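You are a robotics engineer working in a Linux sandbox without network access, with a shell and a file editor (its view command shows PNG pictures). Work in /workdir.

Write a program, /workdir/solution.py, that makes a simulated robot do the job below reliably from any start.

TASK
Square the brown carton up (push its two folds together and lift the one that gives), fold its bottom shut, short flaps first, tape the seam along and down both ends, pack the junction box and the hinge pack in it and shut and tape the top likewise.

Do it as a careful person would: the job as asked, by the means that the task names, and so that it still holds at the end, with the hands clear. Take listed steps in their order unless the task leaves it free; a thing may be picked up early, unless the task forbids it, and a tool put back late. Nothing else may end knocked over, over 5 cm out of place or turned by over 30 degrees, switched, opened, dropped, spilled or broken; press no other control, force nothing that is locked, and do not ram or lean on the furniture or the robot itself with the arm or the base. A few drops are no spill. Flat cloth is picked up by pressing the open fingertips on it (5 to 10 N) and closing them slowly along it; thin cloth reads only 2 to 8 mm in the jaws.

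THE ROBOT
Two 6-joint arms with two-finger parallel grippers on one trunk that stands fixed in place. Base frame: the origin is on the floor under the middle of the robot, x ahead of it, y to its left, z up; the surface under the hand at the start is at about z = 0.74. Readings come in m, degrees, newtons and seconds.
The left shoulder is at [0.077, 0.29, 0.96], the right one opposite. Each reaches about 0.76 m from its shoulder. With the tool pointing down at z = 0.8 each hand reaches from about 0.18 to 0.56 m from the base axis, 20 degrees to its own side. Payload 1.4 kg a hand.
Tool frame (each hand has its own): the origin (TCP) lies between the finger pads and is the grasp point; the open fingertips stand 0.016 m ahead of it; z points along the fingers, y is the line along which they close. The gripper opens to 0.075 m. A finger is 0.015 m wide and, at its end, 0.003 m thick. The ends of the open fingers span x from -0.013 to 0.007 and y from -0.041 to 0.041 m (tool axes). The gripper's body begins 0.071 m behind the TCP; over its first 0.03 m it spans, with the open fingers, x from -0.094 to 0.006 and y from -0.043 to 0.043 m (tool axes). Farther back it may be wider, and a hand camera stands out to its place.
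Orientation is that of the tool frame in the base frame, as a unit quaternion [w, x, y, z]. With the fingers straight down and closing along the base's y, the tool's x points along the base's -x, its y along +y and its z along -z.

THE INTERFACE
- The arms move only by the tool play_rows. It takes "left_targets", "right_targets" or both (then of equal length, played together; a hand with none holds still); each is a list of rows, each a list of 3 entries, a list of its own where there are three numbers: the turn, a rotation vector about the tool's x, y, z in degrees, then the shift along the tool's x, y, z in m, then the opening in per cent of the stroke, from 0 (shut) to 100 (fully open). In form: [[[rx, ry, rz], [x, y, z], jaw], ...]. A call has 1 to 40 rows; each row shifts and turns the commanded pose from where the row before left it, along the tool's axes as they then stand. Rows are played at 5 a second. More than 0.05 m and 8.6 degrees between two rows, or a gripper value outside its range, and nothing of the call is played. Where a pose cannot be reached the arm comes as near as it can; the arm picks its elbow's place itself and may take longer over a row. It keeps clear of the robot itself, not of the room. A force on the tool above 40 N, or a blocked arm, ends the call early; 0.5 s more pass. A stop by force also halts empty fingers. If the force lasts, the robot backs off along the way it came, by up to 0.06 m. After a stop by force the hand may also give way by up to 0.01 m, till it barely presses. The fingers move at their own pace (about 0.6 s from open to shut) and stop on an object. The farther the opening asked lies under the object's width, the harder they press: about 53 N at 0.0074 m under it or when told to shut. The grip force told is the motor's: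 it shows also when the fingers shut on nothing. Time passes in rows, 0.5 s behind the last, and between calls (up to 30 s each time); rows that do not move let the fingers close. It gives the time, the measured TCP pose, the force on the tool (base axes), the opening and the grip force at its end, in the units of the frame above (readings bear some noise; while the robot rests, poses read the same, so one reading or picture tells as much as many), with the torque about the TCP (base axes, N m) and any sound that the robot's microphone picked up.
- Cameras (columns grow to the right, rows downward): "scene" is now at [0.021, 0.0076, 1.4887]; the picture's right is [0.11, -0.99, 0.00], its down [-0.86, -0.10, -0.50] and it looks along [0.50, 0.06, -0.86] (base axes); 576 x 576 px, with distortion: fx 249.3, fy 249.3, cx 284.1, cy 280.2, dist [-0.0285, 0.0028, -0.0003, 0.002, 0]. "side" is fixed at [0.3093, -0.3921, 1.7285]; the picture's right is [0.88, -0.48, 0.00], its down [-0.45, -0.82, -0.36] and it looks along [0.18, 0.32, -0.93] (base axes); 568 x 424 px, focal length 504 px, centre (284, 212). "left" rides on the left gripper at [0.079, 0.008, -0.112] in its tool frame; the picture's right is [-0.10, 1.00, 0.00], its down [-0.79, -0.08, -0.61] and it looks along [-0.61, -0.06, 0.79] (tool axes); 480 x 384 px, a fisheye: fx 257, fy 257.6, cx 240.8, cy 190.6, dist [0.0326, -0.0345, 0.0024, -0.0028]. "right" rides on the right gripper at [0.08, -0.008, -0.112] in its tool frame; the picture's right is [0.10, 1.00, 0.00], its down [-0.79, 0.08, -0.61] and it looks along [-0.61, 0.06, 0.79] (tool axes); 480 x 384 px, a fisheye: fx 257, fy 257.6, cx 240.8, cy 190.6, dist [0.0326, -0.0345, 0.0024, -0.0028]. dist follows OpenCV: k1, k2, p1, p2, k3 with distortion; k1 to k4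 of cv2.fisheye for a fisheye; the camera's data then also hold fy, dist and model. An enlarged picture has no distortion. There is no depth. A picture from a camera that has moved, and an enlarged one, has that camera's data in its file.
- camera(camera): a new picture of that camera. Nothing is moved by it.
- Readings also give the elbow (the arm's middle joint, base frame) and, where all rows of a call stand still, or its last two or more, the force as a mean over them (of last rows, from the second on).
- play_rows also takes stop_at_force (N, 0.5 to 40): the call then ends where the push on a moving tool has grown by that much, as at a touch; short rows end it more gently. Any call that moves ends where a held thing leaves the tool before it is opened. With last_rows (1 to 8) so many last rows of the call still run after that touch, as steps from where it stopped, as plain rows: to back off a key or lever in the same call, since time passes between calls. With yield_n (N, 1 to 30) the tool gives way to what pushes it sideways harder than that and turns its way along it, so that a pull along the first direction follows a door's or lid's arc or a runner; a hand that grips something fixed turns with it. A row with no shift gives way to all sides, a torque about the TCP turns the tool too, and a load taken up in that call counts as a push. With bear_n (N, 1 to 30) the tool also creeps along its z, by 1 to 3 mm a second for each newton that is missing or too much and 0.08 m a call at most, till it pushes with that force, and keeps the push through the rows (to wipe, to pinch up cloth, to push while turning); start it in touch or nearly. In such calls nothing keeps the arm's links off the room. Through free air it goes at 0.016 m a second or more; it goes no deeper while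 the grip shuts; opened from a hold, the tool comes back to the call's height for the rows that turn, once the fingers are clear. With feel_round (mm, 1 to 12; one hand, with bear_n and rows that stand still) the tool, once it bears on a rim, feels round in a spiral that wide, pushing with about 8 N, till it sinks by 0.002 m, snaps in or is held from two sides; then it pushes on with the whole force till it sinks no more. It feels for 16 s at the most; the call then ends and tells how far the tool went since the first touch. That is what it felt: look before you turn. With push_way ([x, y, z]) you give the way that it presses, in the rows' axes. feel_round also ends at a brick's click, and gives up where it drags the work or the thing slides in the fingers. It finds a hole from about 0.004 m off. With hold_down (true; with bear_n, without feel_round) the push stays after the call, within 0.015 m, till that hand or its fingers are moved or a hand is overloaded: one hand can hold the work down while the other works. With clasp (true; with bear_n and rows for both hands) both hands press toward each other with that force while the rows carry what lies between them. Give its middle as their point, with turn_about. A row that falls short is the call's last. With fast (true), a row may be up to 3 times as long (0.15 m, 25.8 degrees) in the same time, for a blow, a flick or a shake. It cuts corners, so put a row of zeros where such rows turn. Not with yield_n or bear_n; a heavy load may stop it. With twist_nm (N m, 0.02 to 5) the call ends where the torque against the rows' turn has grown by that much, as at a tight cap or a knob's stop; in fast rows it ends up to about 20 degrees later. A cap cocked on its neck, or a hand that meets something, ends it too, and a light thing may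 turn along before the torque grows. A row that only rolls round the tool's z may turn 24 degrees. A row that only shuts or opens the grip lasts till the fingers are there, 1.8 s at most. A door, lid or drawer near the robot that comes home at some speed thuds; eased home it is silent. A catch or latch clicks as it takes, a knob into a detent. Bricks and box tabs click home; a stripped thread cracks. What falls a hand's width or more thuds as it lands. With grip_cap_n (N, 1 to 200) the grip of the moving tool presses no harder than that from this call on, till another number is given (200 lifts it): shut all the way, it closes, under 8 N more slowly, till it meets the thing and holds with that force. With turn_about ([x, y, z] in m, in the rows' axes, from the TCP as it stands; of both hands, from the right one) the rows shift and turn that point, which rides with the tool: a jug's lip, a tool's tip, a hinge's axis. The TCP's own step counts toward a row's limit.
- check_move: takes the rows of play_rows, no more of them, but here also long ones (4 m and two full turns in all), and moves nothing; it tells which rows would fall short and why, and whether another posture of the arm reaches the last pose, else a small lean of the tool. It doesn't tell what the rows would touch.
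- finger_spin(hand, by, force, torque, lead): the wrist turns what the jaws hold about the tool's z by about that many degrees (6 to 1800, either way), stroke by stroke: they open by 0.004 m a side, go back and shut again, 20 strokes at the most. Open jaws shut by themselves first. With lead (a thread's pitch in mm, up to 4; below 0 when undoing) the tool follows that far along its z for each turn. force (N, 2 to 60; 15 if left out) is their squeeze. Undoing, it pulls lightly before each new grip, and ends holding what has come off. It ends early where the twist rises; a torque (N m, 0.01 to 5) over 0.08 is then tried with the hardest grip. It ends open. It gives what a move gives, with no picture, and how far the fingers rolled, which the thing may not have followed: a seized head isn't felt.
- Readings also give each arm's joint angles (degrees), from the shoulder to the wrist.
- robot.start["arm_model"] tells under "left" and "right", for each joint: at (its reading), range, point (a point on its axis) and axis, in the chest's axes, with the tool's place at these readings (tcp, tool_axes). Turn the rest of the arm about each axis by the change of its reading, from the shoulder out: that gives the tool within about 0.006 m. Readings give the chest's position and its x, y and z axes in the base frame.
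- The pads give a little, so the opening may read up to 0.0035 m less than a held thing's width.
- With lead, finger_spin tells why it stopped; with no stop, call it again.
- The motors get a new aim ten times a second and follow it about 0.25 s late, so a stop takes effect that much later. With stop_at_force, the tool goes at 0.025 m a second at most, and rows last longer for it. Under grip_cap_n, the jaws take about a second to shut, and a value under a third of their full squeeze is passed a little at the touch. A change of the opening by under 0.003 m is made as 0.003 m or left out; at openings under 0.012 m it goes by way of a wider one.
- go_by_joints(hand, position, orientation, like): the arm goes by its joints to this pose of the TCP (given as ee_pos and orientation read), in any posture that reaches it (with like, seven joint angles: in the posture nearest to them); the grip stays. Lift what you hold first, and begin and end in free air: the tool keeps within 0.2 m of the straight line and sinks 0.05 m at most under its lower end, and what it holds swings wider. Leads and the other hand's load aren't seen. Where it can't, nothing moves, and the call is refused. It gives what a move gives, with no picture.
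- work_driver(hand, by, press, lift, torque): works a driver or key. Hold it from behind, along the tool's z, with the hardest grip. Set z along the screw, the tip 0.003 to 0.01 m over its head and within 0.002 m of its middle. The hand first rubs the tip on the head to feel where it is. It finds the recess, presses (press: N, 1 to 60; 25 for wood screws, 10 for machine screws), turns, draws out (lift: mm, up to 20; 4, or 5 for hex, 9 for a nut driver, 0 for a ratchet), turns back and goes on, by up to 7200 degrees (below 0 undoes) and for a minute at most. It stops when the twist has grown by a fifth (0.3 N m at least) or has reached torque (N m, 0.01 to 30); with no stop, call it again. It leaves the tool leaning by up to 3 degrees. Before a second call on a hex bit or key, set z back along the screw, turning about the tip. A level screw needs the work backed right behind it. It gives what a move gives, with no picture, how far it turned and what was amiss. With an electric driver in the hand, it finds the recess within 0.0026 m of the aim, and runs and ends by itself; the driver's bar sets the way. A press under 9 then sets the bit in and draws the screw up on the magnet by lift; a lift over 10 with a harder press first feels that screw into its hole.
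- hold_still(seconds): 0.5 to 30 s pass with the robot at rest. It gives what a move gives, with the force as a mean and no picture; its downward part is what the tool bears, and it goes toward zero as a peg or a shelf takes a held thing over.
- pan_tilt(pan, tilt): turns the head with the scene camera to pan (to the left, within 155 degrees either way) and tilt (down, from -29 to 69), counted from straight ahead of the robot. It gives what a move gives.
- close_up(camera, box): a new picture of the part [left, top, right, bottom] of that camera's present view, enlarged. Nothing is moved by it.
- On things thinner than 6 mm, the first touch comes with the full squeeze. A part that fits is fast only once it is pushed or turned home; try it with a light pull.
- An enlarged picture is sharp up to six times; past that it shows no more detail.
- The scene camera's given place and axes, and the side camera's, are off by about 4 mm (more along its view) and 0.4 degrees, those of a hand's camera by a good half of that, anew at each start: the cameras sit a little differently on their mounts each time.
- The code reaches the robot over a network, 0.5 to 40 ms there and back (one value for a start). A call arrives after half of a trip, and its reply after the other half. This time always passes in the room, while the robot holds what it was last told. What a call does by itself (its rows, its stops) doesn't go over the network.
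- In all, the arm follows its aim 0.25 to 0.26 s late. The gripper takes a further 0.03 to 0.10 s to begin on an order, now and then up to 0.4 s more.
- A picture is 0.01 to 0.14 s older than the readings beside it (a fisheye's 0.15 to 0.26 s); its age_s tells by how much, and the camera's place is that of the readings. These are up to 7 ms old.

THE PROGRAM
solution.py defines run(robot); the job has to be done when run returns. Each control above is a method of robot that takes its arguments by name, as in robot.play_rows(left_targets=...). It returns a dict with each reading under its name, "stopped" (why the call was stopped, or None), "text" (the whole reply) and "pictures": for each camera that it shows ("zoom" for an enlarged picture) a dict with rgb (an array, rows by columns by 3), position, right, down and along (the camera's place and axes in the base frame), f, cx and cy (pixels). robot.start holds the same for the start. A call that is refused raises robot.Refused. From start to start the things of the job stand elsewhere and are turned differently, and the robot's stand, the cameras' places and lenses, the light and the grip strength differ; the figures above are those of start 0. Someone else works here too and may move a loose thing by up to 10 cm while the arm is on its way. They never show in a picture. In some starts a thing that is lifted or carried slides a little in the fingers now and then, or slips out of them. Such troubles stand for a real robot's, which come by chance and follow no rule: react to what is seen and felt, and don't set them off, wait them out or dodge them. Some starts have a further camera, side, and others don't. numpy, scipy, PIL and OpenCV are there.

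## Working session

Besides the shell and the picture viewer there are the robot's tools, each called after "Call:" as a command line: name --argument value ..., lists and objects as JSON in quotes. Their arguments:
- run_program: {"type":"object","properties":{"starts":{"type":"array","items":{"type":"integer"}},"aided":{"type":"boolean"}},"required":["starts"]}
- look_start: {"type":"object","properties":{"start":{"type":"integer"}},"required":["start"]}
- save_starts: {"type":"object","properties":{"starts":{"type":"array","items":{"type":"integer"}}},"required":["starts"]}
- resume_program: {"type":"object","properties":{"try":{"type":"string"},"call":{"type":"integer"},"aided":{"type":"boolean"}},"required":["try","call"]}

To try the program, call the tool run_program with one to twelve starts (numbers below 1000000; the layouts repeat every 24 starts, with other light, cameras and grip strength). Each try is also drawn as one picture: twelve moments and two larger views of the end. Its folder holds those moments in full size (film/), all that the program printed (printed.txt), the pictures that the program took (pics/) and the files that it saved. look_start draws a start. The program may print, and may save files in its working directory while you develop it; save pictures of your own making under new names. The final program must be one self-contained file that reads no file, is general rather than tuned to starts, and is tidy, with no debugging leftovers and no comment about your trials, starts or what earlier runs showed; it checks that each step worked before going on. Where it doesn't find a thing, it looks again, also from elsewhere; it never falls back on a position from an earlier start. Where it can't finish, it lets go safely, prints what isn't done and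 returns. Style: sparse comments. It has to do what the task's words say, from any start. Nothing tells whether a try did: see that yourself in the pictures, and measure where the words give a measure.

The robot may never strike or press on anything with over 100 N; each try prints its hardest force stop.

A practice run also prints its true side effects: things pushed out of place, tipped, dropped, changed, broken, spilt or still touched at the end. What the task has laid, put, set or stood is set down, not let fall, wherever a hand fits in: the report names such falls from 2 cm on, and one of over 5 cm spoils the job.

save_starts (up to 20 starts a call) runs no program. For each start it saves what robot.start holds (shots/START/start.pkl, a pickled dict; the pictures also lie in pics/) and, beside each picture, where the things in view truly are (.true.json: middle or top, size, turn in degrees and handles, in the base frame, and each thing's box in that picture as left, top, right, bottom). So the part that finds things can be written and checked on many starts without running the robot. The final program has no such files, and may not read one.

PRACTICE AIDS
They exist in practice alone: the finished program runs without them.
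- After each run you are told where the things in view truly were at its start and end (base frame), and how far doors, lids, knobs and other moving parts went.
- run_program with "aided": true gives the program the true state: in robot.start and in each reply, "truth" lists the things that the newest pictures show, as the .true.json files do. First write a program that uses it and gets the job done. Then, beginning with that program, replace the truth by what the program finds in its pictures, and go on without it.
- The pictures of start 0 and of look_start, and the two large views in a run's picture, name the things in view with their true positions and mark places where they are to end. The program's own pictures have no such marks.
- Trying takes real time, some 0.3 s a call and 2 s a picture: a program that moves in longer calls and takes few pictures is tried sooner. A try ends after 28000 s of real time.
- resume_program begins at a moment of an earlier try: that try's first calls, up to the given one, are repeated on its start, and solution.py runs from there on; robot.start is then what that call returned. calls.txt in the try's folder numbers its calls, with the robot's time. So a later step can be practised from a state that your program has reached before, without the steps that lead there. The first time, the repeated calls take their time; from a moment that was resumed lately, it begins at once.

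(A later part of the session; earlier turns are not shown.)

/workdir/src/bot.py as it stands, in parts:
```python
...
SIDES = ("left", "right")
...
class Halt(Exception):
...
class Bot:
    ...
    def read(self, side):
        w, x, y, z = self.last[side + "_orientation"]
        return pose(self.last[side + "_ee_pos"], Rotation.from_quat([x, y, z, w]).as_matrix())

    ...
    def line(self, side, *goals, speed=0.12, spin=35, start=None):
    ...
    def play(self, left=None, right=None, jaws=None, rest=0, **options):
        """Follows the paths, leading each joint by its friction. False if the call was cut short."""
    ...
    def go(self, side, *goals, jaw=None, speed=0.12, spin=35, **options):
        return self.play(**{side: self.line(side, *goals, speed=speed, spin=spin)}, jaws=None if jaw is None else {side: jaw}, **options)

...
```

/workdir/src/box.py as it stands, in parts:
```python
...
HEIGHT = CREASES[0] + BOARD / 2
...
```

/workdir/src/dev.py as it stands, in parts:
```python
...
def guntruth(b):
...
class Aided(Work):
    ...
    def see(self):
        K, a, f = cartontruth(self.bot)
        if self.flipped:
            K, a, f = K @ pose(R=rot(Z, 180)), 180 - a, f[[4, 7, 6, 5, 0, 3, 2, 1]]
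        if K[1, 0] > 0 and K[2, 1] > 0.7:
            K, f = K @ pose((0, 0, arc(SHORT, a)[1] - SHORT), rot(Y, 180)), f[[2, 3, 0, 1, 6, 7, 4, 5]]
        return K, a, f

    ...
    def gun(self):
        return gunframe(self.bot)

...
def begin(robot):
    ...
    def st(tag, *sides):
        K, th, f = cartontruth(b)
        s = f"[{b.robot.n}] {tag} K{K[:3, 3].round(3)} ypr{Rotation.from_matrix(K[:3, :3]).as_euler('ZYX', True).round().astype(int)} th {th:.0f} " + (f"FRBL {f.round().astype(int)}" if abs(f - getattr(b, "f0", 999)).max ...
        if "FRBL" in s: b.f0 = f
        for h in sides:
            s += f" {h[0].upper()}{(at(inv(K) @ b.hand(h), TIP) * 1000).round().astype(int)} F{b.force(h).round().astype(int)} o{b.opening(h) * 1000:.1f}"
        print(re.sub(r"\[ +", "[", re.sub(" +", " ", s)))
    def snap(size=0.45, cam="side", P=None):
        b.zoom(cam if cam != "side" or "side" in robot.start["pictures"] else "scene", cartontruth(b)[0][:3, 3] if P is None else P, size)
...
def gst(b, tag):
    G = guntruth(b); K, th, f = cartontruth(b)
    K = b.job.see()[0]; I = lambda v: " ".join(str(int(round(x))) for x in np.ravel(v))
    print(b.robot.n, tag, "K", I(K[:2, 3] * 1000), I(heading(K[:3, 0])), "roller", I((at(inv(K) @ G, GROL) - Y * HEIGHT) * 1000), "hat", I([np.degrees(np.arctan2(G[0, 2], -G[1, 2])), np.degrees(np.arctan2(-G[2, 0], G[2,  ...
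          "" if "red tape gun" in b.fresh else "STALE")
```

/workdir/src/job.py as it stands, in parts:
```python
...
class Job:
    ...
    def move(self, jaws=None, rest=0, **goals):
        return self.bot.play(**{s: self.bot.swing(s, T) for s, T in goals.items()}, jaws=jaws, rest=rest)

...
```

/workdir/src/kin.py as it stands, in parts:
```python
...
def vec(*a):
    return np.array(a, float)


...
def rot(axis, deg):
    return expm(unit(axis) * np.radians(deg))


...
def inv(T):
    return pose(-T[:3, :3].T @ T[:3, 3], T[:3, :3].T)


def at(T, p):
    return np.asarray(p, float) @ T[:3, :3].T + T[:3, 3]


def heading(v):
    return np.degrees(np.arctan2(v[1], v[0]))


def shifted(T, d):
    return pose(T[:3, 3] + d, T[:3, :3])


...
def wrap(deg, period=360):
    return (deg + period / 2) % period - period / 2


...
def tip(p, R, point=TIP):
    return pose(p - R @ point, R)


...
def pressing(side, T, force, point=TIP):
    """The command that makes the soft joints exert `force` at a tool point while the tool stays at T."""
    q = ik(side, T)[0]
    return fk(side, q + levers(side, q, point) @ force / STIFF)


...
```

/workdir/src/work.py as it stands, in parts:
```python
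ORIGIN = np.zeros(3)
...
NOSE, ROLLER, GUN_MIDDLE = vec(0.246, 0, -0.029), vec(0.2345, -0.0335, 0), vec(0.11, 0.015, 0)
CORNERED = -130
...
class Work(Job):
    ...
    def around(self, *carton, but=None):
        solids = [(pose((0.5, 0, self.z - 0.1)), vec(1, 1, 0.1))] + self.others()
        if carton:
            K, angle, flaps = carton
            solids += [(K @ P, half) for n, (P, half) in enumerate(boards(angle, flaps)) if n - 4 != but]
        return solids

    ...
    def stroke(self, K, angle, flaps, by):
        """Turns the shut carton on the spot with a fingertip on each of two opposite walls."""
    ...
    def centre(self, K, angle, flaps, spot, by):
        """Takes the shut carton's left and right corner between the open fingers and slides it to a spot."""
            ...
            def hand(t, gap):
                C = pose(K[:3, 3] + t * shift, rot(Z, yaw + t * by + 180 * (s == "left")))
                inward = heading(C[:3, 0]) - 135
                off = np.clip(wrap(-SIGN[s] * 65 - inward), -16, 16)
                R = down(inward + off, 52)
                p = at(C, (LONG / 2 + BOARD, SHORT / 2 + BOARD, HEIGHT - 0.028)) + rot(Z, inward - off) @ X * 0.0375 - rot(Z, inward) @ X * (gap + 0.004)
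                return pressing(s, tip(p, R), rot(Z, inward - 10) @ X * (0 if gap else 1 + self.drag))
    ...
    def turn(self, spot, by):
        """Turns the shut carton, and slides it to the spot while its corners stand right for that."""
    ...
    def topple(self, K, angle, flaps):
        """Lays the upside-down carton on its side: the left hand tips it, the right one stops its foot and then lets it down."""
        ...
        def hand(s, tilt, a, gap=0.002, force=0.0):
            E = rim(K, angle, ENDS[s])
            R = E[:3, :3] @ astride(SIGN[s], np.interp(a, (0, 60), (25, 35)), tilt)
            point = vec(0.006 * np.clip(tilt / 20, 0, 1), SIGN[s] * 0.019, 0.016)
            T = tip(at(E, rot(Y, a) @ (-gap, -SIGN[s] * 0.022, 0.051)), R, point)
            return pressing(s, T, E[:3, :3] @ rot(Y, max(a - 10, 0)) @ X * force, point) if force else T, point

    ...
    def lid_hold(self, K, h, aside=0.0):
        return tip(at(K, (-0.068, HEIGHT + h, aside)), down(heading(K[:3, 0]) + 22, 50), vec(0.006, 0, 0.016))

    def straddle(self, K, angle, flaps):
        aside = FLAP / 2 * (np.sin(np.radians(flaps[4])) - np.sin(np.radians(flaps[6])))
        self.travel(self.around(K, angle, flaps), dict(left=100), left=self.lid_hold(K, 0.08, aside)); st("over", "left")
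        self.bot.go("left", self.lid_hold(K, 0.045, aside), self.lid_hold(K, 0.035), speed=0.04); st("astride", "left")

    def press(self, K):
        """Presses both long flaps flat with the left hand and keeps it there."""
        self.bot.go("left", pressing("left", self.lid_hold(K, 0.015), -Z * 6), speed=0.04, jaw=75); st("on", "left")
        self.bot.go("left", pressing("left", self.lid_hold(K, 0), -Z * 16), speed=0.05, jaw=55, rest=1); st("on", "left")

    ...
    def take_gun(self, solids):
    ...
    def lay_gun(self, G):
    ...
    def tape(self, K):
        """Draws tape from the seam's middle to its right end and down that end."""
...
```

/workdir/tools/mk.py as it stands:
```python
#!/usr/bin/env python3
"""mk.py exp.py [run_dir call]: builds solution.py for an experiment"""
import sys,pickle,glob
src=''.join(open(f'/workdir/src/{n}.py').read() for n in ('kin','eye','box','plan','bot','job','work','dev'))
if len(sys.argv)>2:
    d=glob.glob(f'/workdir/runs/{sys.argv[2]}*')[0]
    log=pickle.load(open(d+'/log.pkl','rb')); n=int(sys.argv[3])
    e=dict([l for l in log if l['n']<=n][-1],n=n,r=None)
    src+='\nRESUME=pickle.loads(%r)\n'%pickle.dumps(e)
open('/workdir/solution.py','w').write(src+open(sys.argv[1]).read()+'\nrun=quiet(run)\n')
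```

```bash
cd /workdir; cat src/work.py
```

```text
ORIGIN = np.zeros(3)
CUBE = np.array([(x, y, z) for x in (-1, 1) for y in (-1, 1) for z in (-1, 1)])
REST = {s: pose((0.36, k * 0.27 - 0.05, 1.03), down(-k * 15, 35)) for s, k in SIGN.items()}
NOSE, ROLLER, GUN_MIDDLE = vec(0.246, 0, -0.029), vec(0.2345, -0.0335, 0), vec(0.11, 0.015, 0)
CORNERED = -130
ENDS = dict(left=7, right=5)
ROLLED = 63


def bent(flaps, changes):
    return np.array([changes.get(i, a) for i, a in enumerate(flaps)], float)


def rim(K, angle, i):
    """The middle of the crease of the standing carton's upper flap i; x points inward and z up."""
    W = K @ boards(angle, ())[i % 4][0]
    return pose(at(W, Y * CREASES[i % 2]), rot(Z, heading(W[:3, 2])))


def reared(t):
    return pose(NOSE, rot(Y, 52 * t)) @ pose(-NOSE)


def astride(flip, lean, tilt):
    """The tool in the axes of a rim, closing across it."""
    return rot(Y, -lean) @ down(flip * 90, tilt)


class Work(Job):
    drag = 1.0

    def around(self, *carton, but=None):
        solids = [(pose((0.5, 0, self.z - 0.1)), vec(1, 1, 0.1))] + self.others()
        if carton:
            K, angle, flaps = carton
            solids += [(K @ P, half) for n, (P, half) in enumerate(boards(angle, flaps)) if n - 4 != but]
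        return solids

    def flat(self):
        K, angle, flaps = self.see()
        yaw = heading(K[:3, 0])
        return pose((*at(K, -X * arc(SHORT / 2, angle)[0])[:2], self.z), rot(Z, yaw)), yaw, angle, flaps

    def take_flap(self, back=0.0025):
        bot = self.bot
        C, yaw, *_ = self.flat()
        R = down(yaw + 180, 50, yaw + 90)
        hold = lambda h: tip(at(C, (0.075, 0.02, h)), down(-30, 45, -50))
        edge = lambda v, h: tip(at(C, (0.125, v, h)), R, vec(0, 0.0375, 0.016))
        self.move(left=hold(0.06), right=edge(-0.13, 0.04), jaws=dict(left=0, right=100))
        bot.play(left=bot.line("left", hold(0.02), speed=0.06), right=bot.line("right", edge(-0.128, 0.004), speed=0.06), rest=1); st("table", "left", "right")
        bot.go("right", edge(-0.107, 0.003), speed=0.02, rest=1); st("touch", "right")
        bot.go("left", hold(0.009), pressing("left", hold(0.009), -Z * 16), speed=0.05, rest=1); st("press", "left", "right")
        A = bot.cmd["right"] @ pose(-Z * back)
        bot.go("right", A, rest=1)
        bot.go("right", A @ pose(-Y * 0.03), speed=0.02, rest=1); st("hooked", "right")
        bot.grip("right", 0, grip_cap_n=40); st("pinch", "right")
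        bot.go("left", hold(0.012), hold(0.06)); st("free", "right")

    def crack_open(self):
        bot = self.bot
        C, yaw, _, flaps = self.flat()
        U = C[:3, 0]
        u, v, h = at(inv(C) @ bot.hand("right"), ORIGIN); print(u, v, h)
        stop = lambda h: tip(at(C, (-0.085, -0.02, h)), down(yaw + 80, 32, -45))
        self.move(left=stop(0.05))
        bot.go("left", stop(0.005), speed=0.05)

        def opened(a, push=20):
            c, s = arc(SHORT, a)
            T = pose(at(C, (u - SHORT + c, v, 0.048 + s)), down(yaw + 180, np.interp(a, (0, 45), (50, 58)), yaw + 90))
            return pressing("right", T, (c * Z - s * U) * push + Z, ORIGIN)

        bot.go("right", *[opened(a) for a in (15, 30, 45)], speed=0.05, rest=2); st("lifted", "right")
        bot.go("right", *[opened(a, 0) for a in (30, 15, 5)], speed=0.06); st("lowered", "right")
        bot.grip("right", 60)
        bot.play(left=bot.line("left", stop(0.06)), right=bot.line("right", shifted(bot.cmd["right"] @ pose(-Z * 0.05), -Z * 0.01), shifted(bot.cmd["right"] @ pose(-Z * 0.05), Z * 0.06))); st("free")

    def push_folds(self):
        bot = self.bot
        C, yaw, angle, _ = self.flat()
        U = C[:3, 0]
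        stop = lambda u, h: tip(at(C, (u, -0.01, h)), down(yaw + 90, 55, yaw + 20))

        def push(a, force=0.0, off=0.0):
            c, s = arc(1, a)
            u, h = (SHORT * c + 0.006, SHORT * s - 0.02) if a < 90 else (0.12 * c + 0.006 * s, 0.12 * s - 0.004 * c)
            along = (c * Z - s * U) - (c * U + s * Z) * np.interp(a, (20, 90, 130, 175), (2, 0.8, 0.8, 0))
            return pressing("right", tip(at(C, (0.1 + u + off, -0.01, BOARD + h)), down(yaw + 90, 25, yaw + 150)), unit(along) * force)

        self.move(left=stop(-0.12, 0.05), right=shifted(push(angle, 0, 0.025), Z * 0.05), jaws=dict(left=0, right=0))
        bot.play(left=bot.line("left", stop(-0.115, 0.004), stop(-0.098, 0.003), speed=0.05), right=bot.line("right", push(angle, 0, 0.02), push(angle), speed=0.05)); st("ready", "left", "right")
        left = [pressing("left", stop(-0.102, 0.003), U * 2)]
        bot.play(left=left, right=[push(a, 1.5 + a / 45) for a in np.arange(angle, 120, 4)]); st("a120", "left", "right")
        angles = np.linspace(120, 142, 8)
        bot.play(left=[stop(u, 0.003) for u in np.linspace(-0.104, -0.125, 8)], right=[push(a, 1.5 + a / 45) for a in angles], rest=25); st("top", "left", "right")
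        bot.play(right=[push(a) for a in np.arange(135, 75, -6)] + [push(80, 0, 0.02)], rest=2); st("back", "right")
        bot.play(left=bot.line("left", stop(-0.15, 0.02), stop(-0.16, 0.08)), right=bot.line("right", shifted(bot.cmd["right"], Z * 0.05))); st("free")

    def route(self, side, B, solids):
        bot = self.bot
        A, opening = bot.cmd[side], max(bot.opening(side), bot.jaw[side] * 0.00075)
        best = -np.inf, None
        clear = lambda T, up, back: shifted(T @ pose(-Z * back), Z * up)
        ways = [[]] + [[clear(T, up, back) for T in ends] for up, back in ((0, 0.05), (0.06, 0), (0.06, 0.05), (0.13, 0)) for ends in ((A,), (B,), (A, B))]
        ways += [[*way[:1], REST[side], *way[1:]] for way in ways[::3]]
        for way in ways:
            path = [A]
            for T in way + [B]:
                path += bot.swing(side, T, path[-1])
            ramp = np.arange(len(path)) * 0.25
            loss = 0.0
            for weight, score in ((1, clearance(side, np.array(path), solids, opening) / 0.025), (0.3, ik(side, np.array(path))[1] / 8)):
                loss += weight * (np.minimum(np.minimum(score[0] + ramp / 3, score[-1] + ramp[::-1] / 3), 1) - score).max()
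            if -loss > best[0]:
                best = -loss, path[1:]
            if loss < 0.1:
                break
        if best[0] < -0.4: print("!! route", side, best[0])
        return best[1]

    def travel(self, solids, jaws=None, **goals):
        return self.bot.play(**{s: self.route(s, T, solids) for s, T in goals.items()}, jaws=jaws)

    def stand(self, K, angle, flaps, spot, yaws):
        """Tips the lying carton up by the upper flap of one end and stands it at a spot."""
        bot = self.bot
        shape = boards(angle, flaps)
        i = max((4, 6), key=lambda i: (K @ shape[4 + i][0])[2, 3])
        facing = heading(-K[:3, 1])
        foot = pose((*at(K, -Y * (HEIGHT if flaps[0] > 45 else CREASES[0] + FLAP))[:2], self.z), rot(Z, facing))
        carton = lambda F, tilt: F @ pose(R=rot(Y, tilt)) @ inv(foot) @ K
        options = [(s, g, k) for s in (-0.05, -0.025, 0, 0.025, 0.05) for g in range(-45, 50, 15) for k in (1, -1)]
        grips = np.array([shape[4 + i][0] @ pose((s, FLAP / 2 - 0.032, 0), frame(rot(Z, g) @ -Y, k * Z)) for s, g, k in options])

        def hands(F, tilt, out=0.0):
            T = carton(F, np.clip(tilt, 30, 62)) @ grips
            T[:, :, 3] = (carton(F, tilt) @ pose(Y * out) @ grips)[:, :, 3]
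            return T @ pose(-TIP)

        best = -np.inf,
        for yaw in yaws:
            goal = pose(spot, rot(Z, facing + wrap(yaw + 90 - facing, 180))) @ pose(-X * (SHORT / 2 + BOARD))
            for side in SIDES:
                score = np.min([ease(side, hands(F, tilt, out), self.around(carton(F, tilt), angle, flaps, but=i), 0.04)
                                for F, tilt, out in ((foot, 0, 0.06), (foot, 0, 0), (foot, 30, 0), (goal, 62, 0), (goal, 90, 0), (goal, 90, 0.05))], 0)
                score = np.minimum(score, 1) - [abs(s) * 4 + abs(g) / 200 + abs(yaw - yaws[0]) / 100 for s, g, _ in options]
                if score.max() > best[0]:
                    best = score.max(), side, score.argmax(), goal
        score, side, n, goal = best; print("stand", round(score, 2), side, options[n], heading(goal[:3, 0]).round())
        if bot is None: return
        hand = lambda *state: hands(*state)[n]
        self.travel(self.around(K, angle, flaps), {side: 66}, **{**REST, side: hand(foot, 0, 0.06)})
        bot.go(side, hand(foot, 0), speed=0.06); st("in", side)
        bot.play(**{side: [hand(foot, tilt) for tilt in range(3, 31, 3)]}); st("raised", side)
        bot.grip(side, 0, grip_cap_n=45); st("pinch", side)
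        if bot.opening(side) < 0.001: snap(); raise Halt("missed")
        bot.go(side, hand(shifted(foot, Z * 0.025), 30), hand(shifted(goal, Z * 0.025), 62), speed=0.08, spin=25); st("over", side)
        bot.go(side, hand(goal, 62), speed=0.04); st("down", side)
        bot.grip(side, 30); st("loose", side)
        bot.play(**{side: [hand(goal, tilt) for tilt in range(64, 91, 2)]}, jaws={side: 45}); st("stood", side)
        bot.go(side, hand(goal, 90, 0.05), jaw=60, speed=0.06); st("free", side)

    def stroke(self, K, angle, flaps, by):
        """Turns the shut carton on the spot with a fingertip on each of two opposite walls."""
        bot, sense = self.bot, np.sign(by)
        yaw = heading(K[:3, 0])
        first = -90 - 14 * sense + wrap(yaw + 90 + 14 * sense, 90)
        by = sense * min(abs(by), 48 - sense * (first + 90))
        out, along = (LONG / 2 + BOARD, 0.04) if abs(wrap(first - yaw, 180)) < 45 else (SHORT / 2 + BOARD, 0.055)
        turns = np.linspace(0, by, 3 + int(abs(by) / 5))
        paths = {}
        for s in SIDES:
            walls = [pose(K[:3, 3], rot(Z, first + t + 180 * (s == "left"))) for t in turns]
            point = lambda n, gap: at(walls[n], (out + gap, sense * along, HEIGHT - 0.025))
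            R, score = attitude(s, [(point(n, 0.004), self.around(pose(K[:3, 3], rot(Z, turns[n]) @ K[:3, :3]), angle, flaps)) for n in (0, len(turns) // 2, -1)], like=down(-SIGN[s] * 75, 55)); print("  att", s, round(score, 2), R[:, 2].round(1), R[:, 0].round(1))
            paths[s] = [pressing(s, touch(point(n, gap), walls[n][:3, 0], R), -walls[n][:3, 0] * (0 if gap else self.drag))
                        for n, gap in [(0, 0.022)] + [(n, 0) for n in range(len(turns))] + [(-1, 0.022)]]
        self.travel(self.around(K, angle, flaps), dict.fromkeys(SIDES, 0), **{s: p[0] for s, p in paths.items()}); st("ready", *SIDES)
        bot.play(**{s: bot.line(s, p[1], speed=0.05) + p[2:-1] + p[-2:-1] + bot.line(s, p[-1], start=p[-2]) for s, p in paths.items()}); st(f"turned {yaw + by:.0f}", *SIDES)

    def centre(self, K, angle, flaps, spot, by):
        """Takes the shut carton's left and right corner between the open fingers and slides it to a spot."""
        bot = self.bot
        yaw = wrap(heading(K[:3, 0]) + 90, 180) - 90
        shift = np.r_[spot[:2] - K[:2, 3], 0]
        steps = np.linspace(0, 1, 3 + int(max(abs(by) / 4, np.linalg.norm(shift) / 0.01)))
        paths = {}
        for s in SIDES:
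            def hand(t, gap):
                C = pose(K[:3, 3] + t * shift, rot(Z, yaw + t * by + 180 * (s == "left")))
                inward = heading(C[:3, 0]) - 135
                off = np.clip(wrap(-SIGN[s] * 65 - inward), -16, 16)
                R = down(inward + off, 52)
                p = at(C, (LONG / 2 + BOARD, SHORT / 2 + BOARD, HEIGHT - 0.028)) + rot(Z, inward - off) @ X * 0.0375 - rot(Z, inward) @ X * (gap + 0.004)
                return pressing(s, tip(p, R), rot(Z, inward - 10) @ X * (0 if gap else 1 + self.drag))
            paths[s] = [hand(0, 0.05)] + [hand(t, 0) for t in steps] + [hand(1, 0.05)]; print("  margin", s, ik(s, np.array(paths[s]))[1].min().round())
        self.travel(self.around(K, angle, flaps), dict.fromkeys(SIDES, 100), **{s: p[0] for s, p in paths.items()}); st("ready", *SIDES)
        bot.play(**{s: bot.line(s, p[1], speed=0.06) for s, p in paths.items()}); st("clamped", *SIDES)
        bot.play(**{s: p[2:-1] for s, p in paths.items()}, rest=1); st("moved", *SIDES)
        bot.play(**{s: bot.line(s, p[-1], speed=0.08) for s, p in paths.items()}); st(f"centred {yaw + by:.0f} {spot}", *SIDES)

    def turn(self, spot, by):
        """Turns the shut carton, and slides it to the spot while its corners stand right for that."""
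        for _ in range(9):
            K, angle, flaps = self.see()
            yaw = heading(K[:3, 0])
            away, slant = np.linalg.norm(spot[:2] - K[:2, 3]) > 0.02, wrap(yaw - CORNERED, 180)
            final = wrap(slant + by, 180)
            if abs(by) < 7 and not away:
                return K, angle, flaps
            reach = np.clip(slant + by, -20, 26) - slant
            if -24 < slant < 32 and (away or abs(by - reach) < 7):
                self.centre(K, angle, flaps, spot, reach)
            else:
                self.stroke(K, angle, flaps, by - final if -20 < final < 26 or abs(by) < 7 else by)
            by -= wrap(heading(self.see()[0][:3, 0]) - yaw)
        raise Halt("the carton does not turn")

    def topple(self, K, angle, flaps):
        """Lays the upside-down carton on its side: the left hand tips it, the right one stops its foot and then lets it down."""
        bot = self.bot
        tall, wide = HEIGHT + CREASES[0] + FLAP, SHORT + 2 * BOARD
        foot = pose((*K[:2, 3], self.z), rot(Z, -90 + wrap(heading(K[:3, 0]), 180))) @ pose(X * wide / 2)
        tilted = lambda a: foot @ pose(R=rot(Y, a))
        solids = lambda a: self.around(tilted(a) @ inv(foot) @ K, angle, flaps)
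        spots = dict(push=(vec(-wide, 0, tall - 0.025), -X), stop=(vec(0, 0, 0.006), X), catch=(vec(0.025 - wide, 0, tall), Z))
        place = lambda name, a, gap: at(tilted(a), spots[name][0] + spots[name][1] * gap)
        L, _ = attitude("left", [(place("push", a, 0.004), solids(a)) for a in (0, 45)], like=down(-70, 55))
        R, score = attitude("right", [(place("stop", 0, 0.004), solids(20))], like=down(70, 58) @ rot(Z, -90)); print(score, R.round(1))
        level = np.array([rot(tilted(68)[:3, 2], spin) @ down(heading(-foot[:3, 0]), lean) for spin in (0, -15, 15, -30, 30, -45, 45) for lean in (45, 35, 25)])
        C, score = attitude("right", [(place("catch", a, 0.01), solids(a)) for a in (40, 75)], 0.05, like=level[0], among=level); print(score, C.round(1))
        finger = lambda name, a, gap=0.0: touch(place(name, a, gap), tilted(a)[:3, :3] @ spots[name][1], dict(push=L, stop=R, catch=C)[name])
        self.travel(solids(0), dict.fromkeys(SIDES, 0), left=finger("push", 0, 0.025), right=shifted(finger("stop", 0, 0.025), Z * 0.02))
        bot.play(left=bot.line("left", finger("push", 0, 0.008), speed=0.05), right=bot.line("right", finger("stop", 0, 0.015), finger("stop", 0, 0.004), speed=0.05)); st("ready", *SIDES)
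        bot.play(left=[finger("push", a) for a in range(0, 23, 2)]); st("tilted", *SIDES)
        out = shifted(finger("stop", 0, 0.11), Z * 0.04)
        bot.go("right", out, shifted(out, Z * 0.19), shifted(finger("catch", 60), Z * 0.05), finger("catch", 42, 0.008), jaw=66); st("catch", *SIDES)
        bot.play(left=[finger("push", a) for a in range(24, 45, 2)]); st("tipped", *SIDES); snap(0.5, "scene")
        for r in (range(42, 60, 3), range(60, 76, 3)):
            bot.play(left=bot.line("left", finger("push", 44, 0.04)), right=[finger("catch", a) for a in r]); st("down", *SIDES)
        bot.go("right", shifted(finger("catch", 75), foot[:3, 0] * 0.08 + Z * 0.01)); st("free", *SIDES)

    def fold(self, K, angle, flaps, top=100):
        """Folds both short flaps in, each with the pad of an open finger."""
        bot, start = self.bot, min(flaps[5], flaps[7])

        def hand(s, tilt, a, gap=0.002, force=0.0):
            E = rim(K, angle, ENDS[s])
            R = E[:3, :3] @ astride(SIGN[s], np.interp(a, (0, 60), (25, 35)), tilt)
            point = vec(0.006 * np.clip(tilt / 20, 0, 1), SIGN[s] * 0.019, 0.016)
            T = tip(at(E, rot(Y, a) @ (-gap, -SIGN[s] * 0.022, 0.051)), R, point)
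            return pressing(s, T, E[:3, :3] @ rot(Y, max(a - 10, 0)) @ X * force, point) if force else T, point

        def felt(s):
            x, _, z = at(inv(rim(K, angle, ENDS[s])) @ bot.hand(s), hand(s, tilts[s], 0)[1])
            return vec(z - 0.002, x)

        options = np.arange(0, 45, 4)
        tilts = {s: options[np.argmax(np.min([ease(s, np.array([hand(s, tilt, a)[0] for tilt in options]), self.around(K, angle, bent(flaps, {5: a, 7: a}), but=i), 0.038)
                                              for a in np.linspace(start, top, 4)], 0))] for s, i in ENDS.items()}; print("fold", tilts)
        ready = {s: hand(s, tilts[s], flaps[i], 0.014)[0] for s, i in ENDS.items()}
        self.travel(self.around(K, angle, flaps), dict.fromkeys(SIDES, 51), **{s: shifted(T, Z * 0.03) for s, T in ready.items()})
        bot.play(**{s: bot.line(s, T, hand(s, tilts[s], start, force=1)[0], speed=0.04) for s, T in ready.items()}); st("touch", *SIDES)
        now, force = start, 2.5
        for _ in range(14):
            aim = min(now + 14, top)
            ok = bot.play(**{s: [blend(bot.cmd[s], hand(s, tilts[s], aim, force=force)[0], t) for t in (0.5, 1)] for s in SIDES})
            now = heading(felt("left") + felt("right")); st(f"fold {now:.0f} {force:.1f}", *SIDES)
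            force = np.clip(force + np.clip((aim - now - 3) / 5, -1, 2), 1, 8)
            if not ok or now > top - 6:
                break
        self.robot.hold_still(seconds=3)
        bot.play(**{s: [hand(s, tilts[s], top - 25 * t, force=force * max(0, 0.6 - t))[0] for t in np.linspace(0.2, 1, 5)] for s in SIDES})
        bot.play(**{s: bot.line(s, shifted(bot.cmd[s], Z * 0.05), speed=0.07) for s in SIDES}); st("released", *SIDES)

    def nip(self, K, angle, flaps):
        """Squeezes the right short flap toward its wall so that it stays down; the left hand holds the other one down."""
        bot = self.bot
        E, F = rim(K, angle, 5), rim(K, angle, 7)
        options = [(lean, tilt, aside) for lean in (10, 15, 20) for tilt in range(-16, 33, 4) for aside in (0, 0.012, 0.024, 0.036)]
        hand = lambda lean, tilt, aside, inside, h, wide: tip(at(E, (inside, aside, h)), E[:3, :3] @ astride(-1, lean, tilt), vec(0, wide / 2, 0.016))
        way = (0.036, 0.055, 0.056), (0.036, -0.042, 0.056), (0.028, -0.042, 0.029)
        solids = self.around(K, angle, bent(flaps, {5: 180, 7: 95}))
        score = np.min([ease("right", np.array([hand(*o, *w) for o in options]), solids, w[2] + 0.012) for w in way], 0); print("nip", score.max().round(2), options[score.argmax()])
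        over, deep, shut = (hand(*options[score.argmax()], *w) for w in way)
        L, score = attitude("left", [(at(F, (0.034, aside, 0.004)), self.around(K, angle, bent(flaps, {4: far, 5: 90, 6: near}), but=7))
                                     for aside, far, near in ((-0.025, 40, 0), (-0.025, 64, 0), (0.005, 31, 40))], like=down(heading(F[:3, 0]) + 22, 50)); print("hold", score.round(2), L[:, 2].round(1), L[:, 0].round(1))
        hold = lambda h: touch(at(F, (0.034, -0.025, h)), Z, L)
        self.travel(self.around(K, angle, flaps), dict(left=0, right=75), left=hold(0.055), right=over)
        bot.play(left=bot.line("left", pressing("left", hold(-0.005), -Z * 3), speed=0.04), right=bot.line("right", pressing("right", deep, -Z * 2), speed=0.04), rest=1); st("deep", *SIDES)
        bot.settle(right=deep); st("settled", *SIDES)
        bot.go("right", shifted(bot.cmd["right"], (shut - deep)[:3, 3]), jaw=39, rest=25, grip_cap_n=200); st("nipped", *SIDES)
        bot.go("right", deep, over, jaw=75, speed=0.05); st("free", *SIDES)

    def pinch(self, K, angle, flaps, i):
        """Pinches a long flap at its right corner; gives the hand's way between two angles of the flap."""
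        bot, E, flip = self.bot, rim(K, angle, i), i - 5
        hand = lambda lead, tilt, a: E @ pose(rot(Y, a) @ (0, -0.086 * flip, 0.057), astride(flip, -max(a, lead), tilt))
        options = [(lead, tilt) for lead in (-12, 0, 12, 24) for tilt in range(0, 100, 5)]
        score = np.min([ease("right", np.array([hand(*o, a) for o in options]) @ pose(-Z * back), self.around(K, angle, bent(flaps, {i: a}), but=i), wide)
                        for a, back, wide in ((flaps[i], 0.05, 0.04), (flaps[i], 0, 0.04), (30, 0.05, 0.02), (45, 0, 0), (ROLLED, 0, 0))], 0)
        score = np.minimum(score, 1) - [abs(lead) / 150 + abs(tilt - 65) / 500 for lead, tilt in options]; print("roll", score.max().round(2), options[score.argmax()])
        way = lambda a: hand(*options[score.argmax()], a)
        self.travel(self.around(K, angle, flaps), dict(right=53), right=way(flaps[i]) @ pose(-Z * 0.05))
        bot.go("right", way(flaps[i]), speed=0.06)
        bot.grip("right", 0, grip_cap_n=45); st("pinch", *SIDES)
        return lambda a, b, down: [pressing("right", way(a + t * (b - a)), -Z * np.interp(t, (0, 1), down), ORIGIN) for t in np.linspace(0, 1, 2 + int(abs(b - a) / 5))]

    def roll(self, K, angle, flaps):
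        """Rolls the long flaps in one after the other; then the left hand catches both."""
        bot = self.bot

        def let_go():
            bot.grip("right", 25)
            bot.go("right", bot.cmd["right"] @ pose(-Z * 0.055)); st("free", *SIDES)

        way = self.pinch(K, angle, flaps, 4)
        bot.play(right=way(flaps[4], ROLLED, (0, 2.5)), rest=20); st("rolled", *SIDES)
        bot.play(right=way(ROLLED, 32, (2.5, 0)))
        let_go()
        bot.go("left", shifted(bot.cmd["left"], -K[:3, 2] * 0.03), speed=0.04); st("slid", "left")
        way = self.pinch(K, angle, bent(flaps, {4: 32}), 6)
        bot.play(right=way(flaps[6], 42, (0, 3.5))); st("rolled", *SIDES); snap()
        bot.go("left", shifted(bot.hand("left") @ pose(-Z * 0.06), Z * 0.005), speed=0.06); st("out", *SIDES)
        bot.play(right=way(42, ROLLED, (3.5, 4))); st("rolled", *SIDES)
        self.straddle(K, angle, bent(flaps, {4: 32, 6: ROLLED})); snap()
        bot.play(right=way(ROLLED, 45, (4, 0))); st("back", *SIDES)
        let_go()
        self.press(K)

    def lid_hold(self, K, h, aside=0.0):
        return tip(at(K, (-0.068, HEIGHT + h, aside)), down(heading(K[:3, 0]) + 22, 50), vec(0.006, 0, 0.016))

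    def straddle(self, K, angle, flaps):
        aside = FLAP / 2 * (np.sin(np.radians(flaps[4])) - np.sin(np.radians(flaps[6])))
        self.travel(self.around(K, angle, flaps), dict(left=100), left=self.lid_hold(K, 0.08, aside)); st("over", "left")
        self.bot.go("left", self.lid_hold(K, 0.045, aside), self.lid_hold(K, 0.035), speed=0.04); st("astride", "left")

    def press(self, K):
        """Presses both long flaps flat with the left hand and keeps it there."""
        self.bot.go("left", pressing("left", self.lid_hold(K, 0.015), -Z * 6), speed=0.04, jaw=75); st("on", "left")
        self.bot.go("left", pressing("left", self.lid_hold(K, 0), -Z * 16), speed=0.05, jaw=55, rest=1); st("on", "left")

    def shut(self):
        self.fold(*self.see())
        self.nip(*self.see())
        self.roll(*self.see())

    def gun_way(self, G, grip):
        """The hand's poses as the gun, loosely held, is stood up on its nose."""
        yaw = heading(G[:3, 0])
        first = max(range(0, 45, 5), key=lambda lean: min(ik("right", pose(at(G, grip + Z * h), down(yaw, lean)))[1] for h in (0, 0.08)) - lean / 4)
        return [pose(at(G @ reared(t), grip), down(yaw, first + (75 - first) * t)) for t in np.linspace(0, 1, 18)]

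    def take_gun(self, solids):
        bot, G = self.bot, self.gun()
        way = self.gun_way(G, vec(-0.003, 0, -0.003))
        self.travel(solids, dict(right=80), right=shifted(way[0], Z * 0.07))
        bot.go("right", way[0], speed=0.06)
        bot.grip("right", 0, grip_cap_n=6)
        bot.load["right"] = 2.2, ORIGIN
        bot.play(right=way, rest=2)
        bot.grip("right", 0, grip_cap_n=200)
        self.H = inv(way[-1]) @ G @ reared(1)
        bot.load["right"] = 3.3, at(self.H, GUN_MIDDLE)
        bot.go("right", shifted(way[-1], Z * 0.12)); gst(bot, "lifted")

    def lay_gun(self, G):
        bot = self.bot
        way = self.gun_way(G, inv(self.H)[:3, 3] * (1, 0, 1))
        T = G @ reared(1) @ inv(self.H)
        self.move(right=shifted(T, Z * 0.12))
        bot.go("right", shifted(T, Z * 0.03))
        bot.go("right", T, speed=0.03, rest=1); gst(bot, "nose")
        bot.load["right"] = 1.0, ORIGIN
        bot.grip("right", 0, grip_cap_n=6)
        bot.play(right=bot.line("right", way[-1]) + way[::-1], rest=1); gst(bot, "laid")
        bot.load["right"] = 0.0, TIP
        bot.grip("right", 70, grip_cap_n=200)
        bot.go("right", shifted(way[0], Z * 0.08))

    def tape(self, K):
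        """Draws tape from the seam's middle to its right end and down that end."""
        bot, U, roller = self.bot, K[:3, 0], at(self.H, ROLLER)
        R = rot(Z, heading(-U) - 5) @ rot(Y, 35) @ rot(X, 90)
        place = lambda u, h, fix=ORIGIN: tip(at(K, (u, HEIGHT + h, 0)) + fix, R, ROLLER) @ inv(self.H)
        self.move(right=place(0.12, 0.07))
        bot.go("right", place(-0.015, 0.04), rest=1); gst(bot, "over")
        print((inv(self.H) @ inv(bot.hand("right")) @ guntruth(bot)).round(3))
        self.H = inv(bot.hand("right")) @ guntruth(bot); roller = at(self.H, ROLLER)
        top = [(-0.015, 0.016, 0), (-0.015, 0.012, 3)] + [(u, 0.012, 7) for u in np.linspace(-0.015, 0.097, 9)] + [(0.1, 0.012, 0.01), (0.122, 0.012, 0)]
        end = [(0.122, -0.006, 0)] * 2 + [(0.117, -0.006, 2), (0.117, -0.006, 4)] + [(0.117, -d, 5) for d in np.linspace(0.012, 0.057, 6)] + [(0.117, -0.057, 0.01)]
        fix = ORIGIN
        for steps, way in ((top, -Z), (end, -U)):
            for u, h, force in steps:
                bot.go("right", pressing("right", place(u, h, fix), way * force, roller), speed=0.05)
                error = at(K, (u, HEIGHT + h, 0)) - at(bot.hand("right"), roller)
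                fix = np.clip(fix + 0.45 * (error - way * (error @ way) * (force > 0)), -0.04, 0.04); gst(bot, f"{u:.3f} {h:.3f} {force}")
        bot.go("right", place(0.135, -0.05), place(0.135, 0.07))
```

```bash
cd /workdir; cat exp/e48.py exp/e47.py exp/e30.py; cat tools/off.py tools/lib.py; cat runs/088*/out.txt | cut -c1-220 | head -90
```

```text
def run(robot):
    b,j=begin(robot)
    G=j.gun()
    j.take_gun(j.around(*j.see()))
    j.tape(j.see()[0])
    j.lay_gun(G)
    b.go("left",shifted(b.hand("left"),Z*0.08)); st("free")
    snap(0.4,"scene")
    j.turn(vec(0.45,-0.03,0),180)
    snap(0.4,"scene")

def run(robot):
    b,j=begin(robot)
    j.nip(*j.see())
    j.roll(*j.see())
    snap(0.5,"scene")

def run(robot):
    b,j=begin(robot)
    j.survey()
    for back in (0.0025,0.001,0):
        j.take_flap(back)
        if b.opening("right")>0.001: break
    else: return
    j.crack_open()
    j.push_folds()
    K,th,f=j.see()
    if abs(th-90)>6: snap(); return
    j.carry(K,f,pose((0.47,-0.08,0),rot(Z,-95)@rot(X,-90)))
    snap()
    K,th,f=j.see()
    j.fold(K,f,dict(left=(3,0),right=(1,0)),125,4)
    snap()
exec(open('/workdir/tools/lib.py').read())
import glob
class Fake:
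    Refused=Exception
    def __init__(s,r): s.start=r
def offline(prefix,n):
    global RESUME
    log=pickle.load(open(glob.glob(f'/workdir/runs/{prefix}*')[0]+'/log.pkl','rb'))
    RESUME=[l for l in log if l['n']<=n][-1]
    b,j=begin(Fake(dict(RESUME['r'],pictures={})))
    b.fresh=set(RESUME['fresh'])
    return b,j
def logof(prefix):
    return pickle.load(open(glob.glob(f'/workdir/runs/{prefix}*')[0]+'/log.pkl','rb'))
def truths(n):
    T={}
    for f in glob.glob(f'/workdir/shots/{n}/pics/*.true.json'):
        d=json.load(open(f))
        for t in (d if isinstance(d,list) else d.get('things',[])): T[t['name']]=t
    return T
exec(''.join(open(f'/workdir/src/{n}.py').read() for n in ('kin','eye','box','plan','bot','job','work','dev')))
122 lifted K 426 -49 -107 roller 277 -26 -403 hat 97 90 53 F 0 0 -5 
124 over K 426 -49 -107 roller -15 27 7 hat 70 36 91 F 0 0 -2 
[[ 1.     0.003  0.013  0.004]
 [-0.003  1.     0.005 -0.002]
 [-0.013 -0.005  1.     0.003]
 [ 0.     0.     0.     1.   ]]
125 -0.015 0.016 0 K 426 -49 -107 roller -14 10 6 hat 69 36 91 F 1 0 -1 
>> heard: rip 126 -0.015 0.012 3 K 426 -49 -107 roller -17 12 5 hat 69 35 91 F 1 0 3 
127 -0.015 0.012 7 K 426 -49 -107 roller -15 11 5 hat 69 35 91 F 0 0 6 
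128 -0.001 0.012 7 K 426 -49 -107 roller -8 11 7 hat 70 35 91 F 1 1 4 
>> heard: rip 129 0.013 0.012 7 K 426 -49 -107 roller 5 12 8 hat 70 34 91 F 0 2 1 
130 0.027 0.012 7 K 426 -49 -107 roller 23 11 6 hat 70 35 91 F -1 2 1 
>> heard: rip 131 0.041 0.012 7 K 426 -49 -107 roller 34 12 5 hat 70 34 92 F 0 3 1 
>> heard: rip 132 0.055 0.012 7 K 426 -49 -107 roller 49 12 3 hat 70 34 92 F -1 2 2 
133 0.069 0.012 7 K 426 -49 -107 roller 65 12 0 hat 69 34 92 F 0 2 0 
134 0.083 0.012 7 K 426 -49 -107 roller 81 11 -1 hat 69 35 91 F -1 3 0 
>> heard: rip 135 0.097 0.012 7 K 426 -49 -107 roller 94 12 -2 hat 69 34 91 F 0 3 0 
136 0.100 0.012 0.01 K 426 -49 -107 roller 100 13 -6 hat 68 34 91 F 0 0 -6 
137 0.122 0.012 0 K 426 -49 -107 roller 129 4 -3 hat 68 36 91 F 0 2 -6 
138 0.122 -0.006 0 K 426 -49 -107 roller 127 -7 1 hat 68 36 91 F 1 -2 -3 
139 0.122 -0.006 0 K 426 -49 -107 roller 125 -4 -1 hat 68 35 91 F 0 -1 -5 
140 0.117 -0.006 2 K 426 -49 -107 roller 108 6 11 hat 68 33 92 F 0 -4 -1 
141 0.117 -0.006 4 K 427 -49 -107 roller 109 5 4 hat 68 34 91 F -3 -6 2 
142 0.117 -0.012 5 K 432 -48 -105 roller 108 6 6 hat 69 33 90 F -2 -8 3 
143 0.117 -0.021 5 K 434 -41 -105 roller 106 8 6 hat 70 31 88 F -1 -9 5 
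144 0.117 -0.030 5 K 436 -28 -105 roller 106 8 5 hat 71 28 86 F -2 -11 8 
145 0.117 -0.039 5 K 438 -14 -106 roller 106 9 7 hat 71 23 86 F -3 -11 8 
146 0.117 -0.048 5 K 442 -10 -105 roller 107 7 4 hat 70 22 87 F -4 -10 10 
147 0.117 -0.057 5 K 444 -8 -105 roller 105 8 7 hat 71 20 87 F -5 -12 11 
148 0.117 -0.057 0.01 K 446 -9 -105 roller 107 7 4 hat 71 21 86 F -5 -5 9 
>> heard: snap 152 nose K 443 -8 -105 roller 338 -140 -388 hat 100 92 51 F 0 -1 -1 
154 laid K 443 -8 -105 roller 346 -138 -371 hat 8 1 0 F -4 0 6 
[157] free K[0.435 -0.003 0.865] ypr[-103 0 -90] th 88 FRBL [90 91 90 90 2 1 0 -1]
  margin left 39.0
  margin right -2.0
[160] ready K[0.435 -0.003 0.865] ypr[-103 0 -90] th 88 L[-120 -17 -82] F[3 0 0] o74.9 R[124 -16 81] F[-6 0 0] o74.9
[161] clamped K[0.429 -0.003 0.865] ypr[-106 0 -90] th 88 L[-81 -24 -43] F[-4 2 0] o74.9 R[82 -20 51] F[6 -2 1] o74.9
[162] moved K[0.444 -0.029 0.865] ypr[-107 0 -90] th 88 L[-80 -23 -44] F[-3 3 1] o74.9 R[83 -19 51] F[-5 1 -1] o74.9
!! limit right -1.6 [   2.   55.  -38.   90.  -50. -110.]
[163] centred -104 [0.45 -0.03 0. ] K[0.444 -0.03 0.865] ypr[-107 0 -90] th 88 L[-117 -17 -85] F[3 -2 -1] o74.9 R[114 -12 113] F[-5 0 -1] o74.9
  att left 1.0 [-0.1 -0.9 -0.3] [ 0.2  0.3 -0.9]
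  att right 0.99 [ 0.2  0.9 -0.3] [-0.4 -0.3 -0.9]
[164] ready K[0.444 -0.03 0.865] ypr[-107 0 -90] th 88 L[-130 -20 -41] F[-2 -1 1] o33.3 R[129 -18 40] F[3 -2 -1] o0.0
[165] turned -42 K[0.441 -0.024 0.865] ypr[-42 0 -90] th 88 L[-123 -21 -41] F[3 -2 -1] o0.0 R[139 -21 37] F[-5 0 0] o0.0
  att left 1.0 [ 0.2 -1.  -0.2] [-0.3  0.1 -0.9]
  att right 0.97 [ 0.2  0.9 -0.3] [-0.8  0.3  0.5]
[166] ready K[0.441 -0.024 0.865] ypr[-42 0 -90] th 88 L[-58 -17 100] F[0 1 1] o0.0 R[50 -18 -104] F[3 -1 -1] o0.0
[167] turned 48 K[0.443 -0.009 0.865] ypr[51 0 -90] th 88 L[-64 -19 98] F[2 -1 -2] o0.0 R[34 -20 -116] F[-6 0 0] o0.0
  margin left 43.0
  margin right -2.0
[168] ready K[0.443 -0.009 0.865] ypr[51 0 -90] th 88 L[108 -15 96] F[0 0 0] o74.6 R[-127 -15 -75] F[0 0 0] o74.9
[169] clamped K[0.44 -0.011 0.865] ypr[49 0 -90] th 88 L[73 -21 59] F[-3 3 0] o74.9 R[-81 -20 -47] F[4 -2 0] o74.9
[170] moved K[0.454 -0.033 0.865] ypr[65 0 -90] th 88 L[77 -22 62] F[3 1 -1] o74.9 R[-77 -18 -54] F[-6 -1 0] o74.9
!! limit right -1.6 [   2.   55.  -38.   90.  -50. -110.]
[171] centred -104 [0.45 -0.03 0. ] K[0.451 -0.033 0.865] ypr[67 0 -90] th 88 L[107 -18 103] F[3 -1 0] o74.6 R[-99 -12 -117] F[-6 1 0] o74.9
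  att left 1.0 [ 0.2 -1.  -0.2] [-0.1  0.2 -1. ]
  att right 0.99 [ 0.2  0.9 -0.3] [-0.4 -0.3 -0.9]
[172] ready K[0.451 -0.033 0.865] ypr[67 0 -90] th 88 L[131 -24 40] F[-2 -1 1] o35.8 R[-129 -17 -40] F[4 -2 -1] o0.0
[173] turned -42 K[0.455 -0.019 0.865] ypr[139 0 -90] th 88 L[125 -20 52] F[2 -2 -3] o0.0 R[-139 -19 -24] F[-4 0 0] o0.0
  att left 1.0 [ 0.2 -1.  -0.2] [-0.3  0.1 -0.9]
  att right 1.0 [ 0.2  0.9 -0.3] [-0.8  0.3  0.5]
[174] ready K[0.455 -0.019 0.865] ypr[139 0 -90] th 88 L[58 -18 -99] F[0 1 2] o0.0 R[-51 -18 102] F[2 -1 -2] o0.0
[175] turned 48 K[0.457 -0.008 0.865] ypr[-129 0 -90] th 88 L[61 -22 -97] F[1 -1 -3] o0.0 R[-39 -20 113] F[-5 1 2] o0.0
  margin left 43.0
  margin right -2.0
[176] ready K[0.468 -0.008 0.865] ypr[-134 0 -90] th 88 L[-94 -20 -113] F[-3 -1 0] o74.9 R[128 -16 78] F[0 0 2] o74.9
[177] clamped K[0.488 0.001 0.865] ypr[-147 0 -90] th 88 L[-11 -22 -82] F[-3 1 -1] o74.9 R[99 -21 53] F[3 0 0] o74.9
[178] moved K[0.489 0. 0.865] ypr[-147 0 -90] th 88 L[23 -26 -79] F[5 0 -1] o74.9 R[82 -20 90] F[-5 2 -1] o74.9
!! limit right -1.6 [   2.   55.  -38.   90.  -50. -110.]
[179] centred -104 [0.45 -0.03 0. ] K[0.489 0. 0.865] ypr[-147 0 -90] th 88 L[20 -18 -138] F[3 0 -1] o74.9 R[67 -13 162] F[-6 0 0] o74.9
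  margin left 28.0
  margin right -2.0
[180] ready K[0.489 0. 0.865] ypr[-147 0 -90] th 88 L[-109 -17 -97] F[-5 0 -1] o74.9 R[130 -13 80] F[2 0 0] o74.9
[181] clamped K[0.488 -0.003 0.865] ypr[-149 0 -90] th 88 L[-74 -19 -61] F[6 2 0] o74.9 R[79 -21 46] F[-3 -2 1] o74.9
[182] moved K[0.454 -0.036 0.865] ypr[-115 0 -90] th 88 L[-77 -21 -64] F[3 1 -1] o74.9 R[78 -18 53] F[-4 0 -1] o74.9
!! limit right -1.6 [   2.   55.  -38.   90.  -50. -110.]
[183] centred -104 [0.45 -0.03 0. ] K[0.452 -0.035 0.865] ypr[-114 0 -90] th 88 L[-108 -17 -107] F[3 -2 -1] o74.9 R[98 -14 114] F[-6 0 0] o74.9
  att left 1.0 [ 0.2 -1.  -0.2] [-0.1  0.2 -1. ]
  att right 0.99 [ 0.2  0.9 -0.3] [-0.4 -0.3 -0.9]
[184] ready K[0.453 -0.035 0.865] ypr[-114 0 -90] th 88 L[-129 -23 -42] F[-4 0 2] o39.0 R[132 -16 36] F[3 -2 -1] o0.0
[185] turned -42 K[0.456 -0.022 0.865] ypr[-42 0 -90] th 88 L[-124 -20 -52] F[2 -1 -2] o0.0 R[140 -19 26] F[-6 0 1] o0.0
Traceback (most recent call last):
  File "solution.py", line 1053, in run
    fn(robot)
    ~~^^^^^^^
  File "solution.py", line 1172, in run
    j.turn(vec(0.45,-0.03,0),180)
    ~~~~~~^^^^^^^^^^^^^^^^^^^^^^^
  File "solution.py", line 774, in turn
    raise Halt("the carton does not turn")
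```

View /workdir/start0/pics/000_scene.png

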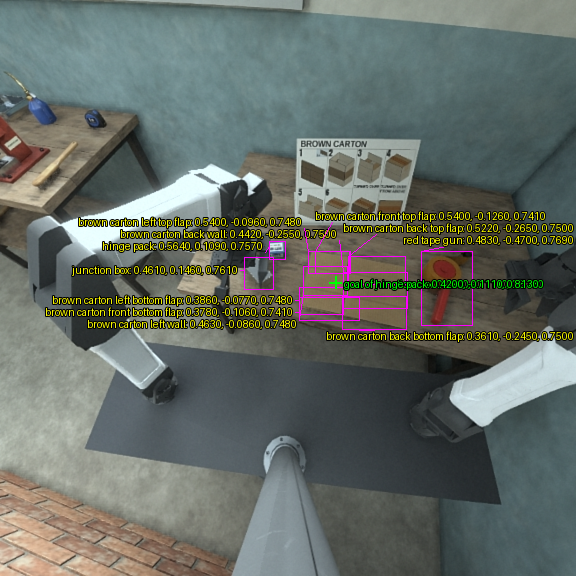

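```bash
cd /workdir; python3 - <<'E'
import re
s=open('src/work.py').read()
i=s.index("    def tape(self, K):")
s=s[:i]+'''    def tape(self, K):
        """Draws tape from the seam's middle to its right end and down that end."""
        bot, U, fix = self.bot, K[:3, 0], np.zeros(3)
        R = rot(Z, heading(-U) - 5) @ rot(Y, 35) @ rot(X, 90)
        place = lambda u, h: tip(at(K, (u, HEIGHT + h, 0)) + fix, R, ROLLER) @ inv(self.H)

        def lead(u, h, way=ORIGIN, force=0.0, left=None):
            roller = at(self.H, ROLLER)
            bot.play(left=left, right=bot.line("right", pressing("right", place(u, h), way * force, roller), speed=0.06))
            error = at(K, (u, HEIGHT + h, 0)) - at(bot.hand("right"), roller)
            fix[:] = np.clip(fix + 0.45 * (error - way * (error @ way)), -0.04, 0.04); gst(bot, f"{u:.3f} {h:.3f} {force} {(error @ K[:3, :3] * -1000).round()}")
            return -error[2]

        self.move(right=place(0.12, 0.07))
        bot.go("right", place(-0.015, 0.04), rest=1); gst(bot, "over")
        self.H = inv(bot.hand("right")) @ guntruth(bot)
        lead(-0.015, 0.018)
        lead(-0.015, 0.012, -Z, 3)
        K = shifted(K, Z * np.median([lead(u, 0.012, -Z, 7) for u in np.linspace(-0.015, 0.095, 9)]))
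        lead(0.098, 0.012, -Z)
        lead(0.126, 0.012, left=bot.line("left", pressing("left", self.lid_hold(K, 0, u=-0.025), -Z * 19)))
        for _ in range(3):
            lead(0.126, -0.024)
            lead(0.12, -0.024)
            steps = [(-0.024, force) for force in (0, 1.5, 3, 4.5)] + [(-depth, 5) for depth in (0.018, 0.013, 0.022, 0.031, 0.04, 0.049, 0.056)]
            if all(h + lead(0.116, h, -U, force) < -0.001 for h, force in steps):
                break
            bot.go("right", place(0.126, 0.012))
        lead(0.116, -0.056, -U)
        bot.go("right", place(0.135, -0.05), place(0.135, 0.07))
'''
s=s.replace("def lid_hold(self, K, h, aside=0.0):\n        return tip(at(K, (-0.068, HEIGHT","def lid_hold(self, K, h, aside=0.0, u=-0.068):\n        return tip(at(K, (u, HEIGHT")
s=s.replace('''st(f"turned {yaw + by:.0f}", *SIDES)
''','''st(f"turned {yaw + by:.0f}", *SIDES)
        return by
''')
a=s.index("    def turn(self"); b=s.index("    def topple(")
s=s[:a]+'''    def turn(self, spot, by):
        """Turns the shut carton, and slides it back to the spot while its corners stand right for that."""
        K, angle, flaps = self.see()
        for _ in range(9):
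            yaw = heading(K[:3, 0])
            away, slant = np.linalg.norm((spot[:2] - K[:2, 3]) / (0.025, 0.045)) > 1, wrap(yaw - CORNERED, 180)
            if abs(by) < 7 and not away:
                return K, angle, flaps
            if away and -24 < slant < 32:
                tried = np.clip(slant + by, -20, 22) - slant
                self.centre(K, angle, flaps, spot, tried)
            else:
                tried = self.stroke(K, angle, flaps, -slant if abs(by) < 7 else by)
            K, angle, flaps = self.see()
            by -= tried + wrap(heading(K[:3, 0]) - yaw - tried, 180)
        raise Halt("the carton does not turn")

'''+s[b:]
open('src/work.py','w').write(s)
E
cat > exp/e49.py <<'E'

def run(robot):
    b,j=begin(robot)
    G=j.gun()
    for half in (0,1):
        j.take_gun(j.around(*j.see()))
        j.tape(j.see()[0])
        j.lay_gun(G)
        b.go("left",shifted(b.hand("left"),Z*0.08)); st("free")
        snap(0.4,"scene")
        if half==0:
            K,a,f=j.turn(vec(0.45,-0.03,0),180)
            j.straddle(K,a,f); j.press(K)
E
python3 tools/mk.py exp/e49.py 086 116; ls -d runs/086*
```

```text
runs/086_start10
```

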